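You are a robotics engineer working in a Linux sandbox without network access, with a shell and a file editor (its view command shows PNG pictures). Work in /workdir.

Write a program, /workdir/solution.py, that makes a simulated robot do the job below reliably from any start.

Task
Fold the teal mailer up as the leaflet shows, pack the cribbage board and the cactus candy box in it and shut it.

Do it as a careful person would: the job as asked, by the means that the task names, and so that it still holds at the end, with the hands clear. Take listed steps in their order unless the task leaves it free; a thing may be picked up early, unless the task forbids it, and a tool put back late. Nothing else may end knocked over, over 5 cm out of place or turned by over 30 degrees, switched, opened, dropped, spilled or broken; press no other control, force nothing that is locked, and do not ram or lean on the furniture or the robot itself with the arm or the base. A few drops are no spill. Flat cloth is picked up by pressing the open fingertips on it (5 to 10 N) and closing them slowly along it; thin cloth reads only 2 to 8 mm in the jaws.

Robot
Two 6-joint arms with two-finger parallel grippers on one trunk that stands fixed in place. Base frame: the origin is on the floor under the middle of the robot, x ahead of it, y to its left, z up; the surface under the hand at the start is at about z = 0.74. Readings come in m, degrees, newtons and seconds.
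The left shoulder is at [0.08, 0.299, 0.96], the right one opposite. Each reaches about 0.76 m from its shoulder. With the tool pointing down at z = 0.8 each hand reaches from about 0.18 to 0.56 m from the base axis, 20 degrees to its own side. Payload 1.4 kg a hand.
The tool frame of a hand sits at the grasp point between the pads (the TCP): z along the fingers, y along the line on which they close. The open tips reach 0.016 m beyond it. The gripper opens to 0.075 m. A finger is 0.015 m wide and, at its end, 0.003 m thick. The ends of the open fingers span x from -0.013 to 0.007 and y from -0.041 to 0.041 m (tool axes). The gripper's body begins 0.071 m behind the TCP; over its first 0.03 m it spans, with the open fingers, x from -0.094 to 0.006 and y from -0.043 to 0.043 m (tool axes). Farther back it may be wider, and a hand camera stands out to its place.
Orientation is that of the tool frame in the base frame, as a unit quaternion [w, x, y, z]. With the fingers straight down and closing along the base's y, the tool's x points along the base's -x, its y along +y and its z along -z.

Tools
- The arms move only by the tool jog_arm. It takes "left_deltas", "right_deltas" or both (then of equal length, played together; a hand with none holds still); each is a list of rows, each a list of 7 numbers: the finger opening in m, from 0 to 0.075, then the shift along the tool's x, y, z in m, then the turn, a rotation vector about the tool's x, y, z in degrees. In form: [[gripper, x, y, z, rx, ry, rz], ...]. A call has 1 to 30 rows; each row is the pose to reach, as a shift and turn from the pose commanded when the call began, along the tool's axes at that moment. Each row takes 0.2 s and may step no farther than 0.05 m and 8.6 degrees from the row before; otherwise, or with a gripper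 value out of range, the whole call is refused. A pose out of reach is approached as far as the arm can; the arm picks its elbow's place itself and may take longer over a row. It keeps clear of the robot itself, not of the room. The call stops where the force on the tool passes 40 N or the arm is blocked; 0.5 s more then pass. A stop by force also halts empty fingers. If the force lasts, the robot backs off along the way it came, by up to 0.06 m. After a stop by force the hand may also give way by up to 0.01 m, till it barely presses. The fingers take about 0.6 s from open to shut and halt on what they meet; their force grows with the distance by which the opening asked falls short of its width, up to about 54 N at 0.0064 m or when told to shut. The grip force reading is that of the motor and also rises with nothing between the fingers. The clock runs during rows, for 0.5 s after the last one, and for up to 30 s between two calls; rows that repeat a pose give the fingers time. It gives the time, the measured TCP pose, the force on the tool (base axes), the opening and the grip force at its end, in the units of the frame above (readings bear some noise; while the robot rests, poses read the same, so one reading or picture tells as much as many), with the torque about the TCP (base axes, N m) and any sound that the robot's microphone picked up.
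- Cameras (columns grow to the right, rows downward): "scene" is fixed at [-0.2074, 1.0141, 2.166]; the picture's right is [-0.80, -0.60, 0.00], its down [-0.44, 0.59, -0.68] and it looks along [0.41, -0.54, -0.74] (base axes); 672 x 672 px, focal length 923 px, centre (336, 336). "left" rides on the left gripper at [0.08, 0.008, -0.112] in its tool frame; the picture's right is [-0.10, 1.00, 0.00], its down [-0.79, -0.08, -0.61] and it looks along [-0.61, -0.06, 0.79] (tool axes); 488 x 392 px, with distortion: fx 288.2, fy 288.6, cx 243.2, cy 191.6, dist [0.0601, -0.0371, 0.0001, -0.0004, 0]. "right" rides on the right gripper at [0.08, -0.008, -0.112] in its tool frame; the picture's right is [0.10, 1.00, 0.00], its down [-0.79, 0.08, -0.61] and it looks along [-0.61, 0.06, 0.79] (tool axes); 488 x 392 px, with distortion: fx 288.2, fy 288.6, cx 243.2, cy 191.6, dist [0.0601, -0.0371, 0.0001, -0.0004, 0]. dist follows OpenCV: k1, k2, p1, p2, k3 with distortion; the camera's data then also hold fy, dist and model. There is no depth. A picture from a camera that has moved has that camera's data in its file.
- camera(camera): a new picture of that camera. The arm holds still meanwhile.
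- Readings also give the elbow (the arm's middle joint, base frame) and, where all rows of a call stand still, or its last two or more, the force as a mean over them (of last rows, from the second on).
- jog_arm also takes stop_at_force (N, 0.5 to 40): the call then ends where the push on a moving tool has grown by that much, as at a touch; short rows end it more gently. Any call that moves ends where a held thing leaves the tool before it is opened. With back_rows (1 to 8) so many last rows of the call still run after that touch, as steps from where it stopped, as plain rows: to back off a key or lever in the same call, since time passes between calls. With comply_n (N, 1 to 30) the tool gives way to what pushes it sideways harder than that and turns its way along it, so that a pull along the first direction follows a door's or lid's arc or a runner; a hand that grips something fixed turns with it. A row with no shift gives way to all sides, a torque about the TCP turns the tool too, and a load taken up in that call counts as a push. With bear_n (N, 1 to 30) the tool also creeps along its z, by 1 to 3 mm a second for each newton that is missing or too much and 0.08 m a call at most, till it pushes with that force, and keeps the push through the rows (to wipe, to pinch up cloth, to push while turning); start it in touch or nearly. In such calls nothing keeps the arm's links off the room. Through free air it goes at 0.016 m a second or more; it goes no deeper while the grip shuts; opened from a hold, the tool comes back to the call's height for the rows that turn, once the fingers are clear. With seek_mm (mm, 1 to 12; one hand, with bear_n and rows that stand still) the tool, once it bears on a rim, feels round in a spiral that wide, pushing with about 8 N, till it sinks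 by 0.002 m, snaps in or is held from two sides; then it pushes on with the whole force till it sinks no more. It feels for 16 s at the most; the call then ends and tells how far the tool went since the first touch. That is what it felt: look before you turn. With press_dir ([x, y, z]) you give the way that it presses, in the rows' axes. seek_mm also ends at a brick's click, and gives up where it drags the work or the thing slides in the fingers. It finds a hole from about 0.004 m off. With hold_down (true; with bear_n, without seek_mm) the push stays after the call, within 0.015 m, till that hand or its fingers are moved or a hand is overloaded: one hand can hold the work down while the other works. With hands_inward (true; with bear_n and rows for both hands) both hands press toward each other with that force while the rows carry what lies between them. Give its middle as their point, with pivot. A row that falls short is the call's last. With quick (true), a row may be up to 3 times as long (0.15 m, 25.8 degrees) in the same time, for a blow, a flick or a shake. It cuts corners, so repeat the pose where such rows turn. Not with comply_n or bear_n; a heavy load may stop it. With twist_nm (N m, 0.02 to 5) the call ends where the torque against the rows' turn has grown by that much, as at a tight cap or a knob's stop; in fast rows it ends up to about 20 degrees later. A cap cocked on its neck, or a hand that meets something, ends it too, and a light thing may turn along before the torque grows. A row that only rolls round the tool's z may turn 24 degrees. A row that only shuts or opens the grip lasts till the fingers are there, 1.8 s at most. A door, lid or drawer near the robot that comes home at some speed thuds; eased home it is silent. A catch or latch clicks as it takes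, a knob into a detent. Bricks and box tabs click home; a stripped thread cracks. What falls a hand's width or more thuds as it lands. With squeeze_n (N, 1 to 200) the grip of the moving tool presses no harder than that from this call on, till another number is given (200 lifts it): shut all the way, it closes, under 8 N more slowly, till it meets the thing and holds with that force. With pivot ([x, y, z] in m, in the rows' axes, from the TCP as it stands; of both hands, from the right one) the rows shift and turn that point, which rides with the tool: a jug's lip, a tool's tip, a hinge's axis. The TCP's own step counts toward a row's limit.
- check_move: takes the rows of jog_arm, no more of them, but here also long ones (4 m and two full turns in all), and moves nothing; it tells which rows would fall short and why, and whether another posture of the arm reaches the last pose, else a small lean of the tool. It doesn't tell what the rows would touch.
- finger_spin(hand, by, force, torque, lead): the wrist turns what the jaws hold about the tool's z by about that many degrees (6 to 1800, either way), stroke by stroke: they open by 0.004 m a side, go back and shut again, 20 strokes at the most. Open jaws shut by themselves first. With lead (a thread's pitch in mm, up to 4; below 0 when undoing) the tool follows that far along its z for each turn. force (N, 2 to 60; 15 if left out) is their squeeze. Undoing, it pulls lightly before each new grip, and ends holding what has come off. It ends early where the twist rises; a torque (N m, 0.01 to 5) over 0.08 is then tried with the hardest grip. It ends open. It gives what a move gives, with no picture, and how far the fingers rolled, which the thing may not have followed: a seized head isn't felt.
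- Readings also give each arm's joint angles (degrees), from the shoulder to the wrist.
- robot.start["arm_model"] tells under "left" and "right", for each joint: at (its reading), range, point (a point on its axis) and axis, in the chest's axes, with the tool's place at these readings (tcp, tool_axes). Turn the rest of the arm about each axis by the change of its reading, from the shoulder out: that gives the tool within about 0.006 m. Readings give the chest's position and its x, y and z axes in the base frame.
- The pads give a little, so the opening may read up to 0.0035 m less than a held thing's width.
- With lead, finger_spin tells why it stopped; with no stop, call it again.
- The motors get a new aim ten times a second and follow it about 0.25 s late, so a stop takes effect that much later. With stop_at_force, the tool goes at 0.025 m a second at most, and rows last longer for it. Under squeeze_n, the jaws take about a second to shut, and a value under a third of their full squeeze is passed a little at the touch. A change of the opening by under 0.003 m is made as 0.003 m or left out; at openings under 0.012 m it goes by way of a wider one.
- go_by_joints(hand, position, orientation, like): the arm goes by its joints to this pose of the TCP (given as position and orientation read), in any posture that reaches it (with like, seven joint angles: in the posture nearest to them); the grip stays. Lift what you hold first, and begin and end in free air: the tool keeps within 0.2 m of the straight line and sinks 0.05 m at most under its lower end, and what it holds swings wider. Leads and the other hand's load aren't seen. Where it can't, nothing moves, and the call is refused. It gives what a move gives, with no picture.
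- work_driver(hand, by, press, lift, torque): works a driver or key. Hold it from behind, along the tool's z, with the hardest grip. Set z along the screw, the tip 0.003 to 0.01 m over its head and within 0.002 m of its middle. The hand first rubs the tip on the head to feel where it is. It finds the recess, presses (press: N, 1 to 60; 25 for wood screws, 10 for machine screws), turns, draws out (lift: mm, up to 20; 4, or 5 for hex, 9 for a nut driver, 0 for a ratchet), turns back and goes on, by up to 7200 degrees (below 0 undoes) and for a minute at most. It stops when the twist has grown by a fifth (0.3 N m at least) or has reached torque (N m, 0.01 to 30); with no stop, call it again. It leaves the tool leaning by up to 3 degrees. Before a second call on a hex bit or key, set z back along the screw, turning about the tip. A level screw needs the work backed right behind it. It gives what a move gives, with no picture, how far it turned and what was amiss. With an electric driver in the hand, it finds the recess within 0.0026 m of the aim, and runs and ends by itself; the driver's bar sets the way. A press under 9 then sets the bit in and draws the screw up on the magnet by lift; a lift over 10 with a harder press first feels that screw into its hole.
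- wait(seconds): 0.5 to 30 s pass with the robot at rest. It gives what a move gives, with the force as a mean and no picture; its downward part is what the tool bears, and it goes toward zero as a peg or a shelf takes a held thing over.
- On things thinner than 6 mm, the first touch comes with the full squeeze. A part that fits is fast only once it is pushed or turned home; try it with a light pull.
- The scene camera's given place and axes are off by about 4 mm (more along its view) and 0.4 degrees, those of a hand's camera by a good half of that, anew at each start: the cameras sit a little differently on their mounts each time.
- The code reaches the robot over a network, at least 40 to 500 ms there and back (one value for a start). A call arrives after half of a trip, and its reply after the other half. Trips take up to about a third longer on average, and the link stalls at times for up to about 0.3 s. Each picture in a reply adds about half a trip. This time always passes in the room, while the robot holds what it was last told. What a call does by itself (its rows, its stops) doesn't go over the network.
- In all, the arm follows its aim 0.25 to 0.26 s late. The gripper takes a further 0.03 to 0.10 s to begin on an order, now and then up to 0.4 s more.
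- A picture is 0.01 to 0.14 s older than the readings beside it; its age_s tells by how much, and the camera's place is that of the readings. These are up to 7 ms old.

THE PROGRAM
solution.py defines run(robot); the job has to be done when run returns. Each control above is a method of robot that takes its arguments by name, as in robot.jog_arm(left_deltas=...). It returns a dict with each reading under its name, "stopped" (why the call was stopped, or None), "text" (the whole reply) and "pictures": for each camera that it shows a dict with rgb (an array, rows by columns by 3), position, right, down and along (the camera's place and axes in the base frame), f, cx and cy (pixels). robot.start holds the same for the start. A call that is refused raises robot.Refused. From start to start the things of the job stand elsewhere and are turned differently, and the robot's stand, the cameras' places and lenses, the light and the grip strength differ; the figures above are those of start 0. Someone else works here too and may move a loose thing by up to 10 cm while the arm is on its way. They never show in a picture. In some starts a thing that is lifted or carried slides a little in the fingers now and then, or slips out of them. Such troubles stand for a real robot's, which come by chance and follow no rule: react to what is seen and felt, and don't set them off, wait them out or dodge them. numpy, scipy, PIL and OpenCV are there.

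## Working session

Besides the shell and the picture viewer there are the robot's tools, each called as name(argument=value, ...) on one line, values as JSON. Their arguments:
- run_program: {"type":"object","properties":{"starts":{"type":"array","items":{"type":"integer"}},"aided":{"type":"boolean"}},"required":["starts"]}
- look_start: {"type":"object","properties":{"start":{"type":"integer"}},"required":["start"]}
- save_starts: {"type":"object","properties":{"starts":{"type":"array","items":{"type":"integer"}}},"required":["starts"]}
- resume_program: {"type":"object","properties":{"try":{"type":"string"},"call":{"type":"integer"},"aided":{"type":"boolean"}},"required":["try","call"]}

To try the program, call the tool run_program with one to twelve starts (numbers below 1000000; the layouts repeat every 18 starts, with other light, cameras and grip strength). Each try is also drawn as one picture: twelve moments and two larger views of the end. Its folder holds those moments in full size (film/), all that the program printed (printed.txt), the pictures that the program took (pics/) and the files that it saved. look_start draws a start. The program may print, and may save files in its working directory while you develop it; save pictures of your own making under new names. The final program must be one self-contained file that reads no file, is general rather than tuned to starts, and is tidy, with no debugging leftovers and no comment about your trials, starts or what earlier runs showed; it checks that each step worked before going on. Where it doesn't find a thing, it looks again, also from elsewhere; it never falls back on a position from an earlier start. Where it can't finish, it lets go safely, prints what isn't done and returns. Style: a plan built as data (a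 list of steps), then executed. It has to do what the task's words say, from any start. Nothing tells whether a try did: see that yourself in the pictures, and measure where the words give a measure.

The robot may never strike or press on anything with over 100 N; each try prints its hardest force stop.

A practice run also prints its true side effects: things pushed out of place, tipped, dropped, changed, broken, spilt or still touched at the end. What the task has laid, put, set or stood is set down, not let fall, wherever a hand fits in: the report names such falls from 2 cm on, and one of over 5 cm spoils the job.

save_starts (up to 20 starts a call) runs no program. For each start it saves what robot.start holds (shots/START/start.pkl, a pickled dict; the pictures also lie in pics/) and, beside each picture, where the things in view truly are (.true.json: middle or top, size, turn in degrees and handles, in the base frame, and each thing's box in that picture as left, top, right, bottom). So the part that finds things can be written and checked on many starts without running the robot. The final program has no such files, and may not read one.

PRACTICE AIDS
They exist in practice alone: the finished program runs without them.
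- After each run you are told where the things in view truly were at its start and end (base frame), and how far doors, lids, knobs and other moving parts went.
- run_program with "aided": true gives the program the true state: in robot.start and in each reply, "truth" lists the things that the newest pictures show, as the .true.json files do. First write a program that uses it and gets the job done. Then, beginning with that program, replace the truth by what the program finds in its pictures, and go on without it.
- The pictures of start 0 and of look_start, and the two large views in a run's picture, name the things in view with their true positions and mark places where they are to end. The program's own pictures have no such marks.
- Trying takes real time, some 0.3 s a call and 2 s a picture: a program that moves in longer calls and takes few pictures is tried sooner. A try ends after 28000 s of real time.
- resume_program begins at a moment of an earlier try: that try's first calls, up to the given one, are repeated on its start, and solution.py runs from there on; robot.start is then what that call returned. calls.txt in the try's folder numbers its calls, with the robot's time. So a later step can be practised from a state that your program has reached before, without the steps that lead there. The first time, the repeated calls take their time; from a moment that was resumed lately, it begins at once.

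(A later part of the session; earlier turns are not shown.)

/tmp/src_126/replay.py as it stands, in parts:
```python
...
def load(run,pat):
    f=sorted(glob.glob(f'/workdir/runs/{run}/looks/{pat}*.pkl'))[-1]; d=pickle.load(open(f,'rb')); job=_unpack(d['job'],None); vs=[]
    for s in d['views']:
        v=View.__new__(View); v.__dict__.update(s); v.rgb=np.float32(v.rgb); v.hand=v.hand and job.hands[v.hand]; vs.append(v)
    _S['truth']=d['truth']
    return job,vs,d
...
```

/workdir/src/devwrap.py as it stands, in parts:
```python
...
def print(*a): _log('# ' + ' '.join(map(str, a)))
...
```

View /workdir/pics/m.png

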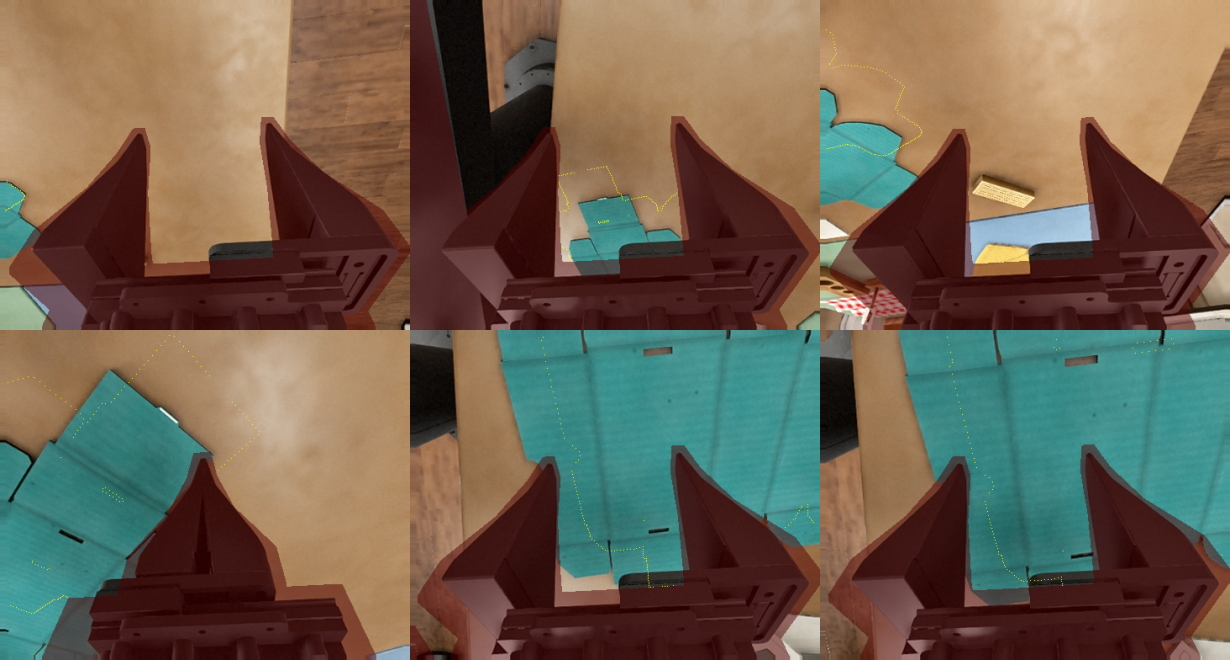

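```bash
cd /workdir; W=140 ./lg 132_start104 0 114 | grep -v "^  inspect\|clear_hands\| rest " | head -70; W=150 ./lg 132_start104 483 622 | grep -v "^  inspect"
```

```text
== find the mailer and the items | call 0 t=0 real=0 cpu=1 chk=0 | box[0 0 0] err[-421 -43 -71] 
3 LOOK slr BAD 207/461 l[0 0 0] r[0 0 0] box[499 -19 50] err[78 -62 -21] 
  CHECK1 {'stopped': 'None', 'text': 'every row is in reach', 'every row is in reach': '', 'truth': "[{'name': 'teal mailer', 'centre': [0.4
5 look_around |l[329 309 188] e[-1 -1 -2] F[0 0 0] g75.0/0 M[421 43 -109 0] 
7 look_around |r[329 -309 190] e[-1 1 0] F[1 -1 0] g75.0/0 
12 look_around |l[429 310 189] e[-1 0 -1] F[-1 -1 -1] g75.0/0 
14 look_around |r[429 -311 188] e[-1 -1 -2] F[-1 0 0] g75.0/0 
17 LOOK lrslrs BAD 0/278 l[0 0 0] r[0 0 0] box[0 0 0] err[-421 -43 -71] 
17 LOOK lrslrs 1025/1107 l[11 -36 7] r[-11 44 -4] box[421 31 -110] err[0 -12 -1] 
17 ITEM cribb 9v [651 294 101] err[3 -12 1]
17 ITEM candy 9v [540 -266 -54] err[-2 -14 1]
== put the cribbage board aside | call 17 t=19 real=27 cpu=12 chk=2 | box[421 31 -110] err[0 -12 -1] 
19 approach |l[-315 108 94] e[-1 -1 1] F[1 -2 -1] g75.0/0 
20 ITEM cribb 1v [657 297 100] h0 err[9 -9 0]
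22 pick_up |l[-329 133 48] e[-2 6 13] F[-1 0 1] g75.0/0 
24 pick_up |l[-326 127 10] e[3 -5 0] F[-1 0 5] g75.0/0 Q[-3 82 23 65 94 93] 
26 pick_up |l[-329 135 17] e[0 3 7] F[0 0 2] g42.8/55 
TROUBLE the left hand cannot reach
#   the left hand cannot reach
#   the left hand cannot reach
#   the left hand cannot reach
#   the left hand cannot reach
== put the cribbage board aside | call 32 t=41 real=39 cpu=15 chk=5 | box[421 31 -110] err[0 -12 -1] 
34 approach |l[-319 115 99] e[0 1 6] F[1 -2 0] top79 g75.0/0 
35 ITEM cribb 1v [707 298 100] h28 err[58 -8 0]
TROUBLE the left hand cannot reach
#   the left hand cannot reach
39 check_held |l[-318 115 96] e[2 0 -3] F[0 -1 0] g51.0/0 
41 check_held |l[-309 99 154] e[1 0 -14] F[-1 1 -1] g51.0/0 
44 ITEM cribb 3v [656 292 100] err[7 -14 0]
#   the cribbage board is not in the hand
55 LOOK lrs 431/444 l[-1 1 0] r[0 1 0] box[422 31 -110] err[1 -12 -1] 
== put the cribbage board aside | call 55 t=59 real=54 cpu=21 chk=7 | box[422 31 -110] err[1 -12 -1] 
57 approach |l[-317 115 97] e[-3 1 4] F[0 0 1] g75.0/0 
58 ITEM cribb 1v [658 294 100] h0 err[9 -12 0]
60 pick_up |l[-325 128 36] e[-1 0 1] F[0 2 1] g75.0/0 Q[-3 79 23 67 95 93] 
TROUBLE the left hand cannot reach
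#   the left hand cannot reach
75 LOOK lrs 419/432 l[0 0 0] r[0 1 0] box[422 31 -110] err[1 -12 -1] 
== put the cribbage board aside | call 75 t=81 real=68 cpu=26 chk=9 | box[422 31 -110] err[1 -12 -1] 
77 approach |l[-335 74 95] e[-2 -2 2] F[0 -1 1] g75.0/0 
78 ITEM cribb 1v [655 292 100] h0 err[6 -14 0]
80 pull_in |l[-343 110 36] e[2 -3 2] F[1 -3 1] 
82 pull_in |l[-342 110 19] e[3 -3 0] F[1 -3 9] 
84 pull_in |l[-353 -45 15] e[0 -9 -3] F[1 2 6] 
86 pull_in |l[-353 -43 17] e[0 -6 -2] F[0 0 3] 
88 pull_in |l[-354 -42 82] e[0 1 4] F[0 -1 -2] 
91 ITEM cribb 3v [516 353 101] err[6 -11 0]
== put the cribbage board aside | call 91 t=100 real=79 cpu=28 chk=10 | box[422 31 -110] err[1 -12 -1] 
93 approach |l[-334 -22 90] e[0 -2 2] F[0 -3 0] g75.0/0 
94 ITEM cribb 1v [513 353 100] h0 err[3 -11 -1]
96 pick_up |l[-333 -21 28] e[1 2 0] F[0 1 0] g75.0/0 
98 pick_up |l[-332 -24 4] e[1 -1 0] F[0 -1 2] g74.9/0 
100 pick_up |l[-333 -23 3] e[1 0 0] F[0 0 3] g41.3/51 
102 pick_up |l[-332 -24 34] e[1 -1 -4] F[0 0 -1] top42 g41.3/51 
104 put_aside |l[-335 -188 38] e[0 -1 -1] F[0 0 -1] top42 g41.3/51 
106 set_down |l[-335 -187 15] e[0 0 0] F[1 0 0] top22 g41.3/51 
108 set_down |l[-335 -186 2] e[0 0 0] F[-1 0 2] top6 g41.3/51 
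110 set_down |l[-334 -186 2] e[2 1 1] F[1 -1 3] top-3 g51.2/0 
112 set_down |l[-335 -185 88] e[1 1 -1] F[0 0 -1] g51.3/0 
113 ITEM cribb 1v [356 410 181] err[5 -8 0]
== put the candy box aside | call 113 t=120 real=91 cpu=30 chk=12 | box[422 31 -110] err[1 -12 -1] 
483 rest |r[256 -143 190] e[1 0 -1] F[-1 1 -1] 
== roll the right side wall over | call 483 t=520 real=400 cpu=67 chk=45 | box[367 -28 -76] err[-2 -13 0] fr=88 ba=69 rbe=87
  place [350 20 -90] usual (350, 20, -90) strain 0.00
485 carry |l[-38 -53 2] e[0 5 0] F[-1 0 0] g2.3/55 
487 carry |l[-100 -51 2] e[2 0 1] F[1 1 1] g2.3/55 M[345 28 -92 0] 
488 LOOK l 84/94 l[-1 4 -1] box[345 17 -92] err[0 -11 0] fr=89 ba=69 rfe=92 rbe=87
490 let_go |l[-38 -53 1] e[1 0 1] F[1 1 -1] g2.3/55 
492 let_go |l[-38 -54 2] e[1 0 1] F[1 0 0] g30.3/0 fr=83
494 let_go |l[-76 -52 59] e[1 2 -1] F[0 0 0] g30.3/0 
495 LOOK l 119/136 l[1 0 0] box[344 18 -92] err[0 -10 0] fr=83 ba=69 rfe=92 rbe=87
497 rest |l[-290 -70 155] e[0 0 0] F[0 0 -1] g30.3/0 
499 take_hold |l[-142 86 90] e[-1 1 2] F[0 0 1] g30.3/0 
500 LOOK l 83/86 l[-3 2 -1] box[343 17 -92] err[-1 -11 0] fr=83 ba=69 rfe=92 rbe=87
502 take_hold |l[-133 80 74] e[1 0 -2] F[0 3 0] g30.3/0 
504 take_hold |l[-110 63 42] e[-1 2 5] F[-1 1 0] g30.3/0 
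506 take_hold |l[-109 61 42] e[0 0 5] F[-1 0 0] g2.0/56 ba=75
  place [375 50 -90] usual (375, 50, -90) strain 0.00
508 carry |l[-40 52 4] e[0 1 4] F[-1 1 4] g1.9/56 
510 carry |l[-67 73 5] e[9 -9 5] F[1 1 4] g2.0/55 M[373 44 -84 2] ba=88 lbe=-6
511 LOOK l 59/64 l[-8 11 1] box[376 36 -84] err[3 -8 0] fr=83 ba=90 lbe=-1(-6) lo=0 rfe=92 rbe=87
513 station |l[-41 45 6] e[7 -10 4] F[0 0 8] g2.0/55 
515 raise_flat_side |r[248 -8 62] e[0 0 0] F[-1 0 0] 
516 LOOK r 124/215 r[11 5 -1] box[372 44 -84] err[-2 -1 0] fr=82 ba=85(88) lbe=-1(-6) lo=0 rbe=87 rw=3
518 raise_flat_side |l[-35 55 21] e[6 -4 14] F[0 0 5] g2.0/55 |r[235 -9 22] e[-1 -1 0] F[0 0 0] M[386 45 -79 10] lbe=-10 lo=3 lt=6
520 raise_flat_side |r[197 -10 5] e[2 -2 -1] F[1 0 0] 
522 raise_flat_side |l[-36 55 6] e[5 -4 5] F[1 -3 7] g2.0/55 M[386 45 -80 5] lt=1 ro=11 rt=7 ri=6
524 raise_flat_side |r[83 -2 106] e[5 0 -1] F[1 1 0] M[376 49 -86 3] lbe=-3 rbe=92 rt=11 ri=9
526 raise_flat_side |l[-36 54 6] e[5 -5 4] F[1 1 6] g2.0/55 M[370 54 -90 3] lbe=1 rt=8
527 LOOK r 91/131 r[1 15 -1] box[365 45 -90] err[-5 -9 0] fr=82 ba=88 lbe=-3(1) lo=0(3) rbe=87(90) ro=88(90) rt=9 ri=11(7) rw=3
529 raise_flat_side |r[68 1 112] e[-3 4 8] F[1 1 1] g49.8/0 M[364 58 -94 3] lbe=4 rt=15 ri=12
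531 raise_flat_side |r[44 2 78] e[-3 4 5] F[1 0 2] g49.9/0 rt=72
532 LOOK r 99/151 r[1 8 1] box[361 47 -93] err[-3 -11 1] fr=83 ba=89 lbe=1(5) lo=0(3) rfe=88(92) rbe=87(90) ro=88 rt=53(72) ri=34(12) rw=3
534 roll_side |r[47 7 59] e[7 14 6] F[5 0 4] g50.3/3 rt=88 ri=26 rw=8
536 roll_side |r[60 15 41] e[20 20 8] F[7 0 6] g50.6/4 M[370 58 -91 2] lbe=1 ri=59 rw=16
538 roll_side |r[52 15 30] e[13 17 10] F[4 -1 5] g50.3/3 M[385 52 -82 1] lbe=-7 ri=52 rw=56
540 roll_side |r[86 12 31] e[12 15 11] F[3 -1 3] g32.8/4 ri=67 rw=59
541 LOOK r BAD 0/42 r[0 0 0] box[361 47 -93] err[-24 -7 -11] fr=83 ba=89 lbe=1(-7) rfe=88(92) rbe=87(90) rt=85(89) ri=68 rw=3(59)
543 LOOK rls 186/275 l[0 0 0] r[0 1 -2] box[384 44 -82] err[-1 -10 0] fr=82 ba=89 li=2 fl=-2 lbe=-1(-7) rfe=86(92) rbe=87(90) ro=87(90) rt=73(89) ri=6
  ! {'stopped': 'stopped in row 17 (right hand): the held thing left the tool; the commanded pose is now the measured one', 'stopped in row 17 (right 
547 roll_side |r[92 9 30] e[11 12 10] F[5 -2 8] g16.6/7 M[406 55 -72 1] lbe=-15 rt=69 ri=109 rw=62
549 rock_side |r[93 9 30] e[8 12 10] F[6 -3 8] g14.8/18 
551 rock_side |r[88 8 32] e[4 11 12] F[8 -4 8] g12.1/23 M[407 58 -74 3] ba=91 rt=62 ri=118 rw=65
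553 rock_side |r[87 8 29] e[3 11 17] F[10 -9 12] g12.5/25 
555 rock_side |r[88 7 28] e[4 10 8] F[9 -6 11] g12.7/55 M[410 60 -73 0] rt=69 ri=111
557 rock_side |r[88 6 28] e[4 9 8] F[8 -5 9] g12.8/28 
559 rock_side |r[88 7 27] e[3 10 15] F[8 -5 14] g12.2/20 rw=36
561 rock_side |r[83 3 25] e[-1 6 5] F[4 -1 6] g11.8/3 M[411 63 -77 0] lbe=-10 ri=108
563 rock_side |r[83 2 25] e[-1 5 5] F[5 -2 8] g10.4/6 
565 rock_side |r[83 3 22] e[-2 6 10] F[5 -2 12] g10.5/7 
567 rock_side |r[82 -2 14] e[-2 1 -6] F[2 0 4] g12.9/1 M[405 61 -80 0] 
  ! {'stopped': 'stopped in row 4 (right hand): the held thing left the tool; the commanded pose is now the measured one', 'stopped in row 4 (right ha
571 rock_side |r[83 -3 14] e[-1 0 -6] F[3 -1 4] g9.5/10 lbe=-7 ri=112
573 rock_side |r[83 -5 13] e[-1 -2 1] F[3 -2 7] g9.2/8 
575 rock_side |r[79 -7 7] e[-6 -4 -5] F[0 0 2] g26.2/0 M[401 61 -82 0] fr=80 rt=64 ri=103 rw=30
577 rock_side |r[79 -33 107] e[-5 -9 -14] F[-1 1 0] g26.2/0 ro=87 rt=62 ri=77
580 LOOK rls 302/394 l[3 -14 0] r[1 -15 0] box[398 48 -82] err[-1 -12 0] fr=78 ba=91 lbe=-6 rfe=68(89) rbe=87(90) ro=88 rt=72(62) ri=105(76) rw=3(30)
582 rest |r[333 -158 187] e[-7 -1 -3] F[0 1 0] g26.2/0 rt=58 ri=71
== press the right tab home | call 582 t=624 real=509 cpu=83 chk=62 | box[398 48 -82] err[-1 -11 0] fr=78 ba=91 lbe=-6 rfe=68(89) rbe=87(90) ro=88 rt=
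584 press_tab |r[77 -8 94] e[-3 -8 -11] F[0 0 1] 
587 LOOK rls 246/355 l[0 0 0] r[-1 1 1] box[398 47 -82] err[0 -12 0] fr=81 ba=91 lfe=-2 lbe=-4 rfe=80(89) rbe=83(90) ro=85 rt=74(56) ri=105(70) rw=3(3
589 press_tab |r[77 -3 76] e[-3 -3 -4] F[0 1 0] M[398 59 -82 0] ro=84 ri=69
591 press_tab |r[79 0 70] e[-1 0 2] F[-1 0 1] 
593 press_tab |r[78 -4 64] e[-2 -4 -4] F[-3 0 16] ri=62
595 press_tab |r[81 1 107] e[1 0 -3] F[0 0 -1] M[394 59 -84 0] lbe=-4 rfe=84 ro=58 rt=52
598 LOOK rls 254/346 l[-2 1 0] r[0 7 0] box[394 47 -84] err[0 -12 0] fr=81 ba=92 lbe=-0(-4) rfe=85 rbe=83(88) ro=57 rt=58(52) ri=55(63) rw=3(30)
600 rest |r[343 -141 187] e[-2 -1 -4] F[-1 1 0] rbe=88
== roll the right side wall over | call 600 t=652 real=545 cpu=95 chk=70 | box[394 47 -84] err[0 -12 0] fr=81 ba=92 lbe=-0(-4) rfe=85 rbe=83(88) ro=57
  place [375 50 -90] usual (375, 50, -90) strain 0.00
602 carry |l[-40 45 5] e[-2 10 3] F[0 1 1] g1.9/55 
604 carry |l[-40 28 5] e[-1 7 3] F[0 0 3] g1.9/55 M[372 62 -90 1] 
605 LOOK l 55/65 l[-2 4 -1] box[370 49 -91] err[-2 -13 -1] fr=81 ba=90 lbe=-0(-5) rfe=85 rbe=83(88) ro=57 rt=58(52) ri=55(63) rw=3(30)
607 station |l[-42 47 3] e[-3 7 2] F[0 0 6] g1.9/54 
609 raise_bent_side |r[135 -46 100] e[-1 -4 -1] F[-1 1 0] g64.8/0 
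610 LOOK r 166/197 r[2 0 -1] box[368 50 -90] err[-3 -12 0] fr=79 ba=93 li=-2 lbe=-8(-5) rfe=88(84) rbe=81(88) ro=55 rt=58(52) ri=58(63) rw=31
612 raise_bent_side |r[69 -12 51] e[6 -4 -7] F[2 -1 0] g64.9/0 rfe=92 ro=81 rt=49
613 LOOK r 105/150 r[0 1 0] box[368 50 -91] err[-3 -12 0] fr=79 ba=93 li=-2 lbe=-7 rfe=89(92) rbe=81(89) ro=81 rt=62(49) ri=50(64) rw=31
615 roll_side |r[47 -14 44] e[6 -7 -9] F[2 0 0] g48.4/1 rfe=88 ro=85 ri=82 rw=45
617 roll_side |r[47 -8 28] e[8 -3 -5] F[3 -2 2] g48.3/0 M[379 58 -86 1] lbe=-10 rt=56 rw=62
619 roll_side |r[50 -3 20] e[11 0 0] F[4 -2 5] g48.4/1 M[382 57 -84 1] rt=60 rw=70
621 roll_side |r[82 -6 20] e[9 -3 0] F[0 -2 3] g36.2/18 rt=66 ri=89 rw=78
622 LOOK r BAD 16/62 r[0 0 0] box[368 50 -91] err[-13 -8 -6] fr=79 ba=93 li=-2 lbe=-7(-10) rbe=81(91) rt=85(66) ri=68(89) rw=31(78)
```

```bash
cd /workdir; cat > /tmp/e6.py <<'E'
import pickle,sys,numpy as np
np.set_printoptions(precision=1,suppress=True,linewidth=200)
f=open(f'/workdir/runs/{sys.argv[1]}/moves.pkl','rb'); a,b=int(sys.argv[2]),int(sys.argv[3]); side=int(sys.argv[4])
while True:
    try: r=pickle.load(f)
    except EOFError: break
    if a<=r['n1']<=b and r['side']==side: D=np.degrees; print(r['n1'],r['who'][:10],len(r['cmd'])-1,'q',D(r['q']),'q-t',D(r['q']-r['target']),'cmd-t',D(r['cmd'][-1]-r['target']),'T',r['T'])
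E
python3 /tmp/e6.py 132_start104 497 526 -1; for r in 127_start104 125_start62 125_start59 132_start62 132_start59 132_start64 132_start100; do echo $r; n=$(grep -m1 "== roll the right" runs/$r/log.txt | sed -E 's/.*call ([0-9]+).*/\1/'); W=110 ./lg $r $((n+20)) $((n+29)) | grep -v "place\|LOOK"; done
```

```text
497 rest:1262 16 q [ -2.4   3.8 108.8  70.2  92.6  -5.9] q-t [-0.2 -0.5  0.3 -0.2 -0.3 -0.1] cmd-t [-0.2 -1.1 -0.5  0.9  0.4  0.4] T [-0.02, -0.01, 0.0]
499 take_hold: 19 q [ 2.1 48.4 79.9 70.3 63.2 86.7] q-t [-0.  -0.2 -0.1  0.2  0.1  0.2] cmd-t [ 0.4  0.3  0.5  0.1 -0.4  0.5] T [-0.02, 0.02, 0.02]
502 take_hold: 2 q [ 3.7 48.4 83.6 66.2 62.6 88.7] q-t [ 0.2  0.5 -0.4  0.3  0.1  0.1] cmd-t [ 0.4 -0.8  0.6  0.  -0.4  0.4] T [0.01, -0.03, -0.01]
504 take_hold: 4 q [ 7.  48.2 92.5 54.7 61.7 92.6] q-t [-0.1 -0.6 -0.3  0.6  0.  -0. ] cmd-t [ 0.3 -1.2  0.7 -0.1 -0.5  0.3] T [0.02, 0.0, 0.01]
506 take_hold: 4 q [ 7.1 48.3 92.5 55.1 61.5 92.5] q-t [-0.  -0.4 -0.3  0.9 -0.2 -0.2] cmd-t [ 0.3 -1.2  0.7 -0.1 -0.5  0.3] T [0.04, 0.03, -0.05]
508 carry:1597 1 q [ 7.1 48.4 92.6 54.7 61.5 92.6] q-t [-0.  -0.4 -0.2  0.6 -0.2 -0. ] cmd-t [ 0.3 -0.4  1.1 -1.   1.1  0.6] T [-0.01, 0.08, -0.03]
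510 carry:1598 5 q [  2.6  41.3 105.6  37.3  61.3  89. ] q-t [ 0.6  0.1 -0.1  1.7 -1.5  0. ] cmd-t [-0.1 -0.5  1.  -0.2  1.9 -0.3] T [-0.08, 0.13, -0.03]
513 station:16 2 q [  2.5  41.3 105.7  37.2  61.4  88.8] q-t [ 0.6  0.1  0.   1.5 -1.4 -0.1] cmd-t [-0.1  0.4  1.4 -0.5  5.7 -0.3] T [-0.25, 0.14, 0.0]
518 raise_flat 4 q [ -1.   43.4 106.   35.3  53.5  85.6] q-t [ 0.1 -0.7 -0.   1.6 -2.4  0.3] cmd-t [-0.1  0.4  0.8 -0.1 -0.5 -0.3] T [0.24, 0.17, 0.01]
522 raise_flat 5 q [ 1.9 45.8 97.7 45.8 60.8 88.8] q-t [ 0.2 -0.1  0.1  0.6 -1.4  0.3] cmd-t [ 0.3  1.6  0.2 -0.4  5.8  0.7] T [-0.32, 0.05, 0.05]
526 raise_flat 3 q [  2.1  41.4 105.5  36.7  61.4  89.2] q-t [ 0.2  0.2 -0.2  1.1 -1.5  0.3] cmd-t [ 0.3  0.3  1.3 -0.4  5.8  0.5] T [-0.26, 0.13, -0.01]
127_start104
432 take_hold |l[-107 60 39] e[2 0 1] F[0 -1 1] g30.2/0 
434 take_hold |l[-107 60 39] e[2 0 1] F[-2 -1 2] g2.2/55 ba=76 lbe=-1
436 carry |l[-38 51 1] e[2 0 1] F[-1 0 4] g2.1/55 
438 carry |l[-74 75 1] e[3 -5 1] F[0 0 2] g2.1/55 M[376 54 -85 1] ba=89 lbe=-5
125_start62
386 take_hold |l[-110 61 39] e[-1 0 2] F[0 0 2] g30.3/0 
388 take_hold |l[-109 59 39] e[0 -1 2] F[0 0 0] g1.9/58 ba=76
390 carry |l[-40 50 2] e[0 -1 2] F[-1 -1 4] g1.9/59 
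392 carry |l[-77 76 2] e[5 -6 2] F[0 1 2] g1.9/58 M[371 37 -86 1] ba=89 lbe=-5
125_start59
468 take_hold |l[-109 60 35] e[0 -2 -2] F[-1 0 1] g30.4/0 
470 take_hold |l[-108 58 34] e[1 -4 -3] F[0 -1 2] g2.1/52 M[344 13 -89 0] ba=72
472 carry |l[-39 47 -3] e[1 -4 -3] F[-2 -2 2] g2.1/52 
474 carry |l[-73 73 -3] e[1 -4 -3] F[0 0 1] g2.1/52 M[368 46 -90 0] ba=89
132_start62
428 take_hold |l[-107 61 42] e[2 1 4] F[0 0 0] g30.3/0 
430 take_hold |l[-107 58 41] e[2 -2 4] F[-2 1 1] g1.9/58 ba=77
432 carry |l[-38 49 4] e[2 -2 4] F[0 -2 3] g1.9/58 
434 carry |l[-74 76 4] e[5 -6 4] F[0 0 3] g1.9/58 M[375 38 -84 2] ba=88 lbe=-6
132_start59
478 take_hold |l[-110 63 41] e[-1 2 4] F[-1 0 0] g30.2/0 
480 take_hold |l[-109 62 41] e[0 0 4] F[0 1 1] g2.1/52 ba=75
482 carry |l[-40 52 3] e[0 1 3] F[-1 1 3] g2.1/52 
484 carry |l[-61 67 4] e[7 -8 4] F[1 0 2] g2.1/52 M[368 34 -88 2] ba=88 lbe=-7
132_start64
457 take_hold |l[-110 63 37] e[-1 0 0] F[0 2 0] g30.2/0 
459 take_hold |l[-109 63 38] e[0 0 1] F[0 1 0] g2.1/51 M[347 10 -89 0] ba=72 lbe=-2
461 carry |l[-40 51 1] e[0 0 1] F[-1 0 2] g2.1/51 
463 carry |l[-71 71 0] e[3 -5 0] F[0 2 3] g2.1/51 M[368 35 -86 1] ba=89
132_start100
451 take_hold |l[-109 65 42] e[0 3 5] F[0 0 1] g30.2/0 
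453 take_hold |l[-108 63 40] e[1 2 3] F[-1 0 2] g1.9/51 ba=74
455 carry |l[-39 54 3] e[1 3 3] F[-2 1 4] g1.9/51 
457 carry |l[-69 71 4] e[6 -7 4] F[1 1 2] g1.9/51 M[367 33 -85 2] ba=87 lbe=-6
```

```bash
cd /workdir && wc -l src/p*.py && cat src/p1.py
```

```text
   316 src/p1.py
   336 src/p2.py
   600 src/p3.py
   983 src/p4.py
   114 src/p5.py
  2349 total
"""Folds a teal mailer, packs a cribbage board and a candy box in it and shuts it.

The job is the list PLAN at the end of the file. Each step has an action and a test of its result; a step is repeated
until the test holds. The cameras keep one estimate of the mailer's place, its crease angles and the arms' errors.

Lengths are in mm, angles in degrees (joints and the estimate: radians), forces in N. The mailer's frame has its
origin under the middle of the base, x to the right and y toward the lid; a crease is at 0 when flat and at 90 when
shut. A hand's frame is the tool frame moved to the fingertips.
"""
import re
from collections import namedtuple
from copy import deepcopy
from functools import lru_cache
from itertools import takewhile

import cv2
import numpy as np
from scipy.ndimage import map_coordinates
from scipy.optimize import minimize
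from scipy.spatial.distance import cdist
from scipy.spatial.transform import Rotation


class Trouble(Exception):
    """Something did not go as planned; the step has to begin again."""


# ------------------------------------------------------------------------------------------------------------- geometry

rad = np.radians
norm = np.linalg.norm
X, Y, Z = np.eye(3)
ROOM = np.eye(4)
TABLE = 740.0


def rot(vector):
    return cv2.Rodrigues(np.asarray(vector, float))[0]


def rotvec(matrix):
    return cv2.Rodrigues(matrix[:3, :3])[0].ravel()


def turn(axis, degrees):
    return rot(rad(degrees) * axis)


def frame(rotation=ROOM[:3, :3], point=(0, 0, 0)):
    result = ROOM.copy()
    result[:3, :3], result[:3, 3] = rotation, point
    return result


def shift(point):
    return frame(point=point)


def twist(values):
    return frame(rot(values[3:]), values[:3])


def inv(pose):
    return frame(pose[:3, :3].T, -pose[:3, :3].T @ pose[:3, 3])


def apply(pose, points):
    return np.asarray(points, float) @ pose[:3, :3].T + pose[:3, 3]


def unit(vectors):
    return vectors / (norm(vectors, axis=-1, keepdims=True) + 1e-12)


def blend(a, b, t):
    return frame(rot(t * rotvec(b @ inv(a))) @ a[:3, :3], (1 - t) * a[:3, 3] + t * b[:3, 3])


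def apart(a, b):
    """Distance and angle between two poses."""
    return np.array([norm(a[:3, 3] - b[:3, 3]), np.degrees(norm(rotvec(b @ inv(a))))])


def wrap(degrees):
    return (degrees + 180) % 360 - 180


def lying(x, y, yaw, z=TABLE):
    return frame(turn(Z, yaw), (x, y, z))


def place_of(pose):
    """x, y and yaw of a pose."""
    return np.array([pose[0, 3], pose[1, 3], np.degrees(np.arctan2(pose[1, 0], pose[0, 0]))])


def block(xs, ys, zs):
    return np.array([(x, y, z) for x in xs for y in ys for z in zs], float)


def rigid(axes):
    u, _, v = np.linalg.svd(np.array(axes, float).T)
    return u @ v


# ----------------------------------------------------------------------------------------------------------- the mailer

CARD = 3.0
HALF_LENGTH, HALF_WIDTH, WALL = 88.3, 51.5, 63.1
RIM = HALF_WIDTH + WALL
HOLLOW = block((-78, 78), (-46, 46), (CARD, 55))
Panel = namedtuple('Panel', 'parent pivot axis outline normals limits')


def blank_panels():
    """The flat blank as a tree of convex panels, each hinged on its parent."""
    panels = {}

    def add(name, parent, pivot, axis, outline):
        outline = cv2.convexHull(np.float32(outline))[:, 0].astype(float)
        sides = np.roll(outline, -1, 0) - outline
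        normals = unit(np.c_[sides[:, 1], -sides[:, 0]])
        panels[name] = Panel(parent, np.r_[pivot, CARD / 2], axis, outline, normals, (outline * normals).sum(1))

    def mirrored(half, signs):
        return np.r_[half, np.array(half) * signs]

    add('base', None, (0, 0), X, mirrored([(HALF_LENGTH, -HALF_WIDTH), (HALF_LENGTH, HALF_WIDTH)], (-1, 1)))
    add('front', 'base', (0, -HALF_WIDTH), -X, mirrored([(85.5, -RIM), (85.5, -HALF_WIDTH)], (-1, 1)))
    add('back', 'base', (0, HALF_WIDTH), X, mirrored([(85.5, HALF_WIDTH), (85.5, RIM)], (-1, 1)))
    add('lid', 'back', (0, RIM), X, mirrored([(78.1, RIM), (78.1, 214.2)], (-1, 1)))
    add('flap', 'lid', (0, 214), X, mirrored([(72.6, 214), (72.5, 252), (66.4, 265.4), (53, 271.6)], (-1, 1)))
    ear = np.array([(85, 55), (128, 55), (132.4, 58.5), (132.4, 96.8), (107, 111.4), (85, 112.4)])
    wing = np.array([(77.3, 115.6), (97.9, 123.3), (118.5, 141.5), (131.2, 159.8), (131, 189.4), (77.3, 208.2)])
    for side, name in ((-1, 'left '), (1, 'right ')):
        for part, parent, pivot, outline in (
                ('front ear', 'front', 85, ear * (1, -1)),
                ('back ear', 'back', 85, ear),
                ('outer', 'base', HALF_LENGTH, mirrored([(HALF_LENGTH, 53.3), (152.3, 53.1)], (1, -1))),
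                ('top', name + 'outer', 151.3, mirrored([(151.3, 48.8), (158.1, 48.8)], (1, -1))),
                ('inner', name + 'top', 158.1, mirrored([(158.1, 48.8), (219.5, 45.9)], (1, -1))),
                ('wing', 'lid', 77.3, wing)):
            add(name + part, parent, (side * pivot, 0), -side * Y, outline * (side, 1))
    return panels


PANELS = blank_panels()
CREASES = list(PANELS)[1:]


def panel_frame(angles, name):
    """Where a panel lies in the mailer's frame; its own coordinates are those of the flat blank."""
    panel = PANELS[name]
    if panel.parent is None:
        return ROOM
    fold = turn(panel.axis, angles.get(name, 0))
    return panel_frame(angles, panel.parent) @ frame(fold, panel.pivot - fold @ panel.pivot)


def on_panel(angles, name, x, y, z=0):
    return apply(panel_frame(angles, name), (x, y, z))


def outside(panel, points):
    """How far points of a panel's plane lie outside its outline."""
    return (points[..., :2] @ panel.normals.T - panel.limits).max(-1)


def mailer_shape(angles):
    return [apply(panel_frame(angles, name), np.insert(panel.outline, 2, CARD / 2, 1))
            for name, panel in PANELS.items()]


def rides_on(name, crease):
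    return name is not None and (name == crease or rides_on(PANELS[name].parent, crease))


def outline_samples(step=4):
    """Points on the cut edges and the creases, as rows: panel, x, y, outward normal, whether it is a crease."""
    rows = []

    def walk(name, corners, hole=False):
        panel = PANELS[name]
        for a, b in zip(corners, corners[1:]):
            normal = unit(np.array([b[1] - a[1], a[0] - b[0]]))
            count = max(1, round(norm(b - a) / step))
            for p in a + np.outer((np.arange(count) + .5) / count, b - a):
                joins = [other for other in PANELS if outside(PANELS[other], p + 1.2 * normal) < 0]
                tab_or_notch = name == 'front' and abs(p[0]) < 12 or 'inner' in name and abs(p[1]) < 11
                if hole or panel.parent in joins or not (joins or tab_or_notch):
                    rows.append([list(PANELS).index(name), *p, *normal, panel.parent in joins])

    for name, panel in PANELS.items():
        walk(name, np.r_[panel.outline, panel.outline[:1]])
    for side in (-1, 1):
        walk('base', side * np.array([(79.2, -11), (79.2, 11), (84, 11), (84, -11), (79.2, -11)]), hole=True)
    walk('front', np.array([(10 * np.cos(a), 10 * np.sin(a) - RIM) for a in rad(np.linspace(160, 20, 7))]), hole=True)
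    return np.array(rows)


OUTLINE = outline_samples()
RIDES = np.array([[rides_on(name, crease) for crease in CREASES] for name in PANELS])


def mailer_edges(angles):
    """Points along the panels' edges, in the mailer's frame."""
    rows = OUTLINE[::3]
    return np.concatenate([apply(panel_frame(angles, name), np.insert(rows[rows[:, 0] == k, 1:3], 2, 0, 1))
                           for k, name in enumerate(PANELS)])


# ------------------------------------------------------------------------------------------------------------ the robot

TIP = shift(16 * Z)
SHELF = block((-140, 160), (-450, 450), (818, 893))


class Arm:
    """Kinematics of one arm, up to its fingertips."""
    JOINTS = [0, 1, 3, 4, 5, 6]
    WEIGHT = np.array([1, 1, 1, 200, 200, 200])
    STRAIGHTEST_ELBOW = rad(20)

    def __init__(self, start, name):
        model = start['arm_model'][name]
        chest = frame(rigid(start['chest axes']), 1000 * np.array(start['chest position']))
        self.zero = rad(model['at'])[self.JOINTS]
        self.low, self.high = rad(model['range'])[self.JOINTS].T
        self.low[2] = self.STRAIGHTEST_ELBOW
        self.points = apply(chest, 1000 * np.array(model['point'])[self.JOINTS])
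        self.axes = unit(np.array(model['axis'])[self.JOINTS]) @ chest[:3, :3].T
        self.tip = chest @ frame(rigid(model['tool_axes']), 1000 * np.array(model['tcp'])) @ TIP

    def chain(self, q):
        """The fingertips' pose, and a point and the axis of each joint."""
        pose, points, axes = ROOM, [], []
        for point, axis, angle in zip(self.points, self.axes, q - self.zero):
            points.append(apply(pose, point))
            axes.append(pose[:3, :3] @ axis)
            swing = rot(axis * angle)
            pose = pose @ frame(swing, point - swing @ point)
        return pose @ self.tip, np.array(points), np.array(axes)

    def forward(self, q):
        return self.chain(q)[0]

    def jacobian(self, q, at=(0, 0, 0)):
        pose, points, axes = self.chain(q)
        return pose, np.r_[np.cross(axes, apply(pose, at) - points).T, axes.T]

    def solve(self, goal, q=None):
        """Joint angles for a pose, and by how much they miss it."""
        if q is None:
            wrist = apply(goal, -186 * Z) - self.points[0]
            q = np.r_[np.arctan2(wrist[1], wrist[0]) * self.axes[0, 2], rad([35, 90, 50, 90, 0])]
        for _ in range(30):
            pose, jacobian = self.jacobian(q)
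            error = np.r_[goal[:3, 3] - pose[:3, 3], rotvec(goal @ inv(pose))] * self.WEIGHT
            jacobian *= self.WEIGHT[:, None]
            step = np.linalg.solve(jacobian.T @ jacobian + 10 * np.eye(6), jacobian.T @ error)
            last, q = q, np.clip(q + step * min(1, .4 / (abs(step).max() + 1e-12)), self.low, self.high)
            if abs(q - last).max() < 1e-4:
                break
        return q, norm(error)

    def links(self, q):
        """Upper arm, forearm and wrist as balls: rows of x, y, z, radius."""
        _, p, axes = self.chain(q)
        up = unit(np.cross(axes[2], p[3] - p[2]))
        motor = axes[4] * np.sign(axes[4] @ (p[4] - p[5]))
        rods = ((p[1], p[2], 45, 8), (p[2] - 50 * up, p[3], 40, 9), (p[3] - 15 * axes[3], p[3] + 15 * axes[3], 42, 2),
                (p[4] + 15 * motor, p[4] + 35 * motor, 40, 2))
        return np.concatenate([np.insert(np.linspace(a, b, count), 3, radius, 1) for a, b, radius, count in rods])


def hand_shape(side, gap):
    """Fingers, rail, body and camera as convex pieces in the hand's frame."""
    sections = ((0, -7, 3), (-25, -20, 6), (-50, -48, 13), (-72, -92, 26), (-86, -92, 26))
    pieces = [np.concatenate([block((x, 7), (way * gap / 2, way * (gap / 2 + thick)), [z]) for z, x, thick in pair])
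              for way in (-1, 1) for pair in zip(sections, sections[1:])]
    ring = 32 * np.exp(1j * np.arange(8) * np.pi / 4)
    body = np.array([(p.real - 44, p.imag, z) for p in ring for z in (-100, -215)])
    y = -8 * side
    return pieces + [block((-94, 6), (-43, 43), (-87, -108)), body, block((-20, 80), (y - 5, y + 5), (-130, -140)),
                     block((66, 98), (y - 15, y + 15), (-122, -152))]


@lru_cache(None)
def hand_cloud(side, gap):
    """Points all over the hand, about 12 mm apart."""
    points = np.concatenate([(piece[:, None] * t + piece * (1 - t)).reshape(-1, 3)
                             for t in (0, .5, .33, .17) for piece in hand_shape(side, gap)])
    return points[np.unique(np.round(points / 16), axis=0, return_index=True)[1]]


def aim(camera, lean_x=0, lean_y=0):
    """A hand's orientation: fingers down, its camera toward that azimuth, its top leaning toward +x and +y."""
    return rot(rad([-lean_y, lean_x, 0])) @ turn(Z, camera) @ np.diag([1., -1, -1])


def put(point, orientation, spot=(0, 0, 0)):
    """The hand's pose that has its `spot` at `point`."""
    return frame(orientation, point) @ shift(-np.asarray(spot, float))


def drawn_back(pose, distance):
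    return pose @ shift(-distance * Z)


def corner(orientation, direction):
    """The spot of the shut fingertips that leads in a direction."""
    return np.clip(orientation.T @ direction / .15, -1, 1) * (7, 3, 0)


def touch(point, orientation, direction):
    return put(point, orientation, corner(orientation, direction))
```

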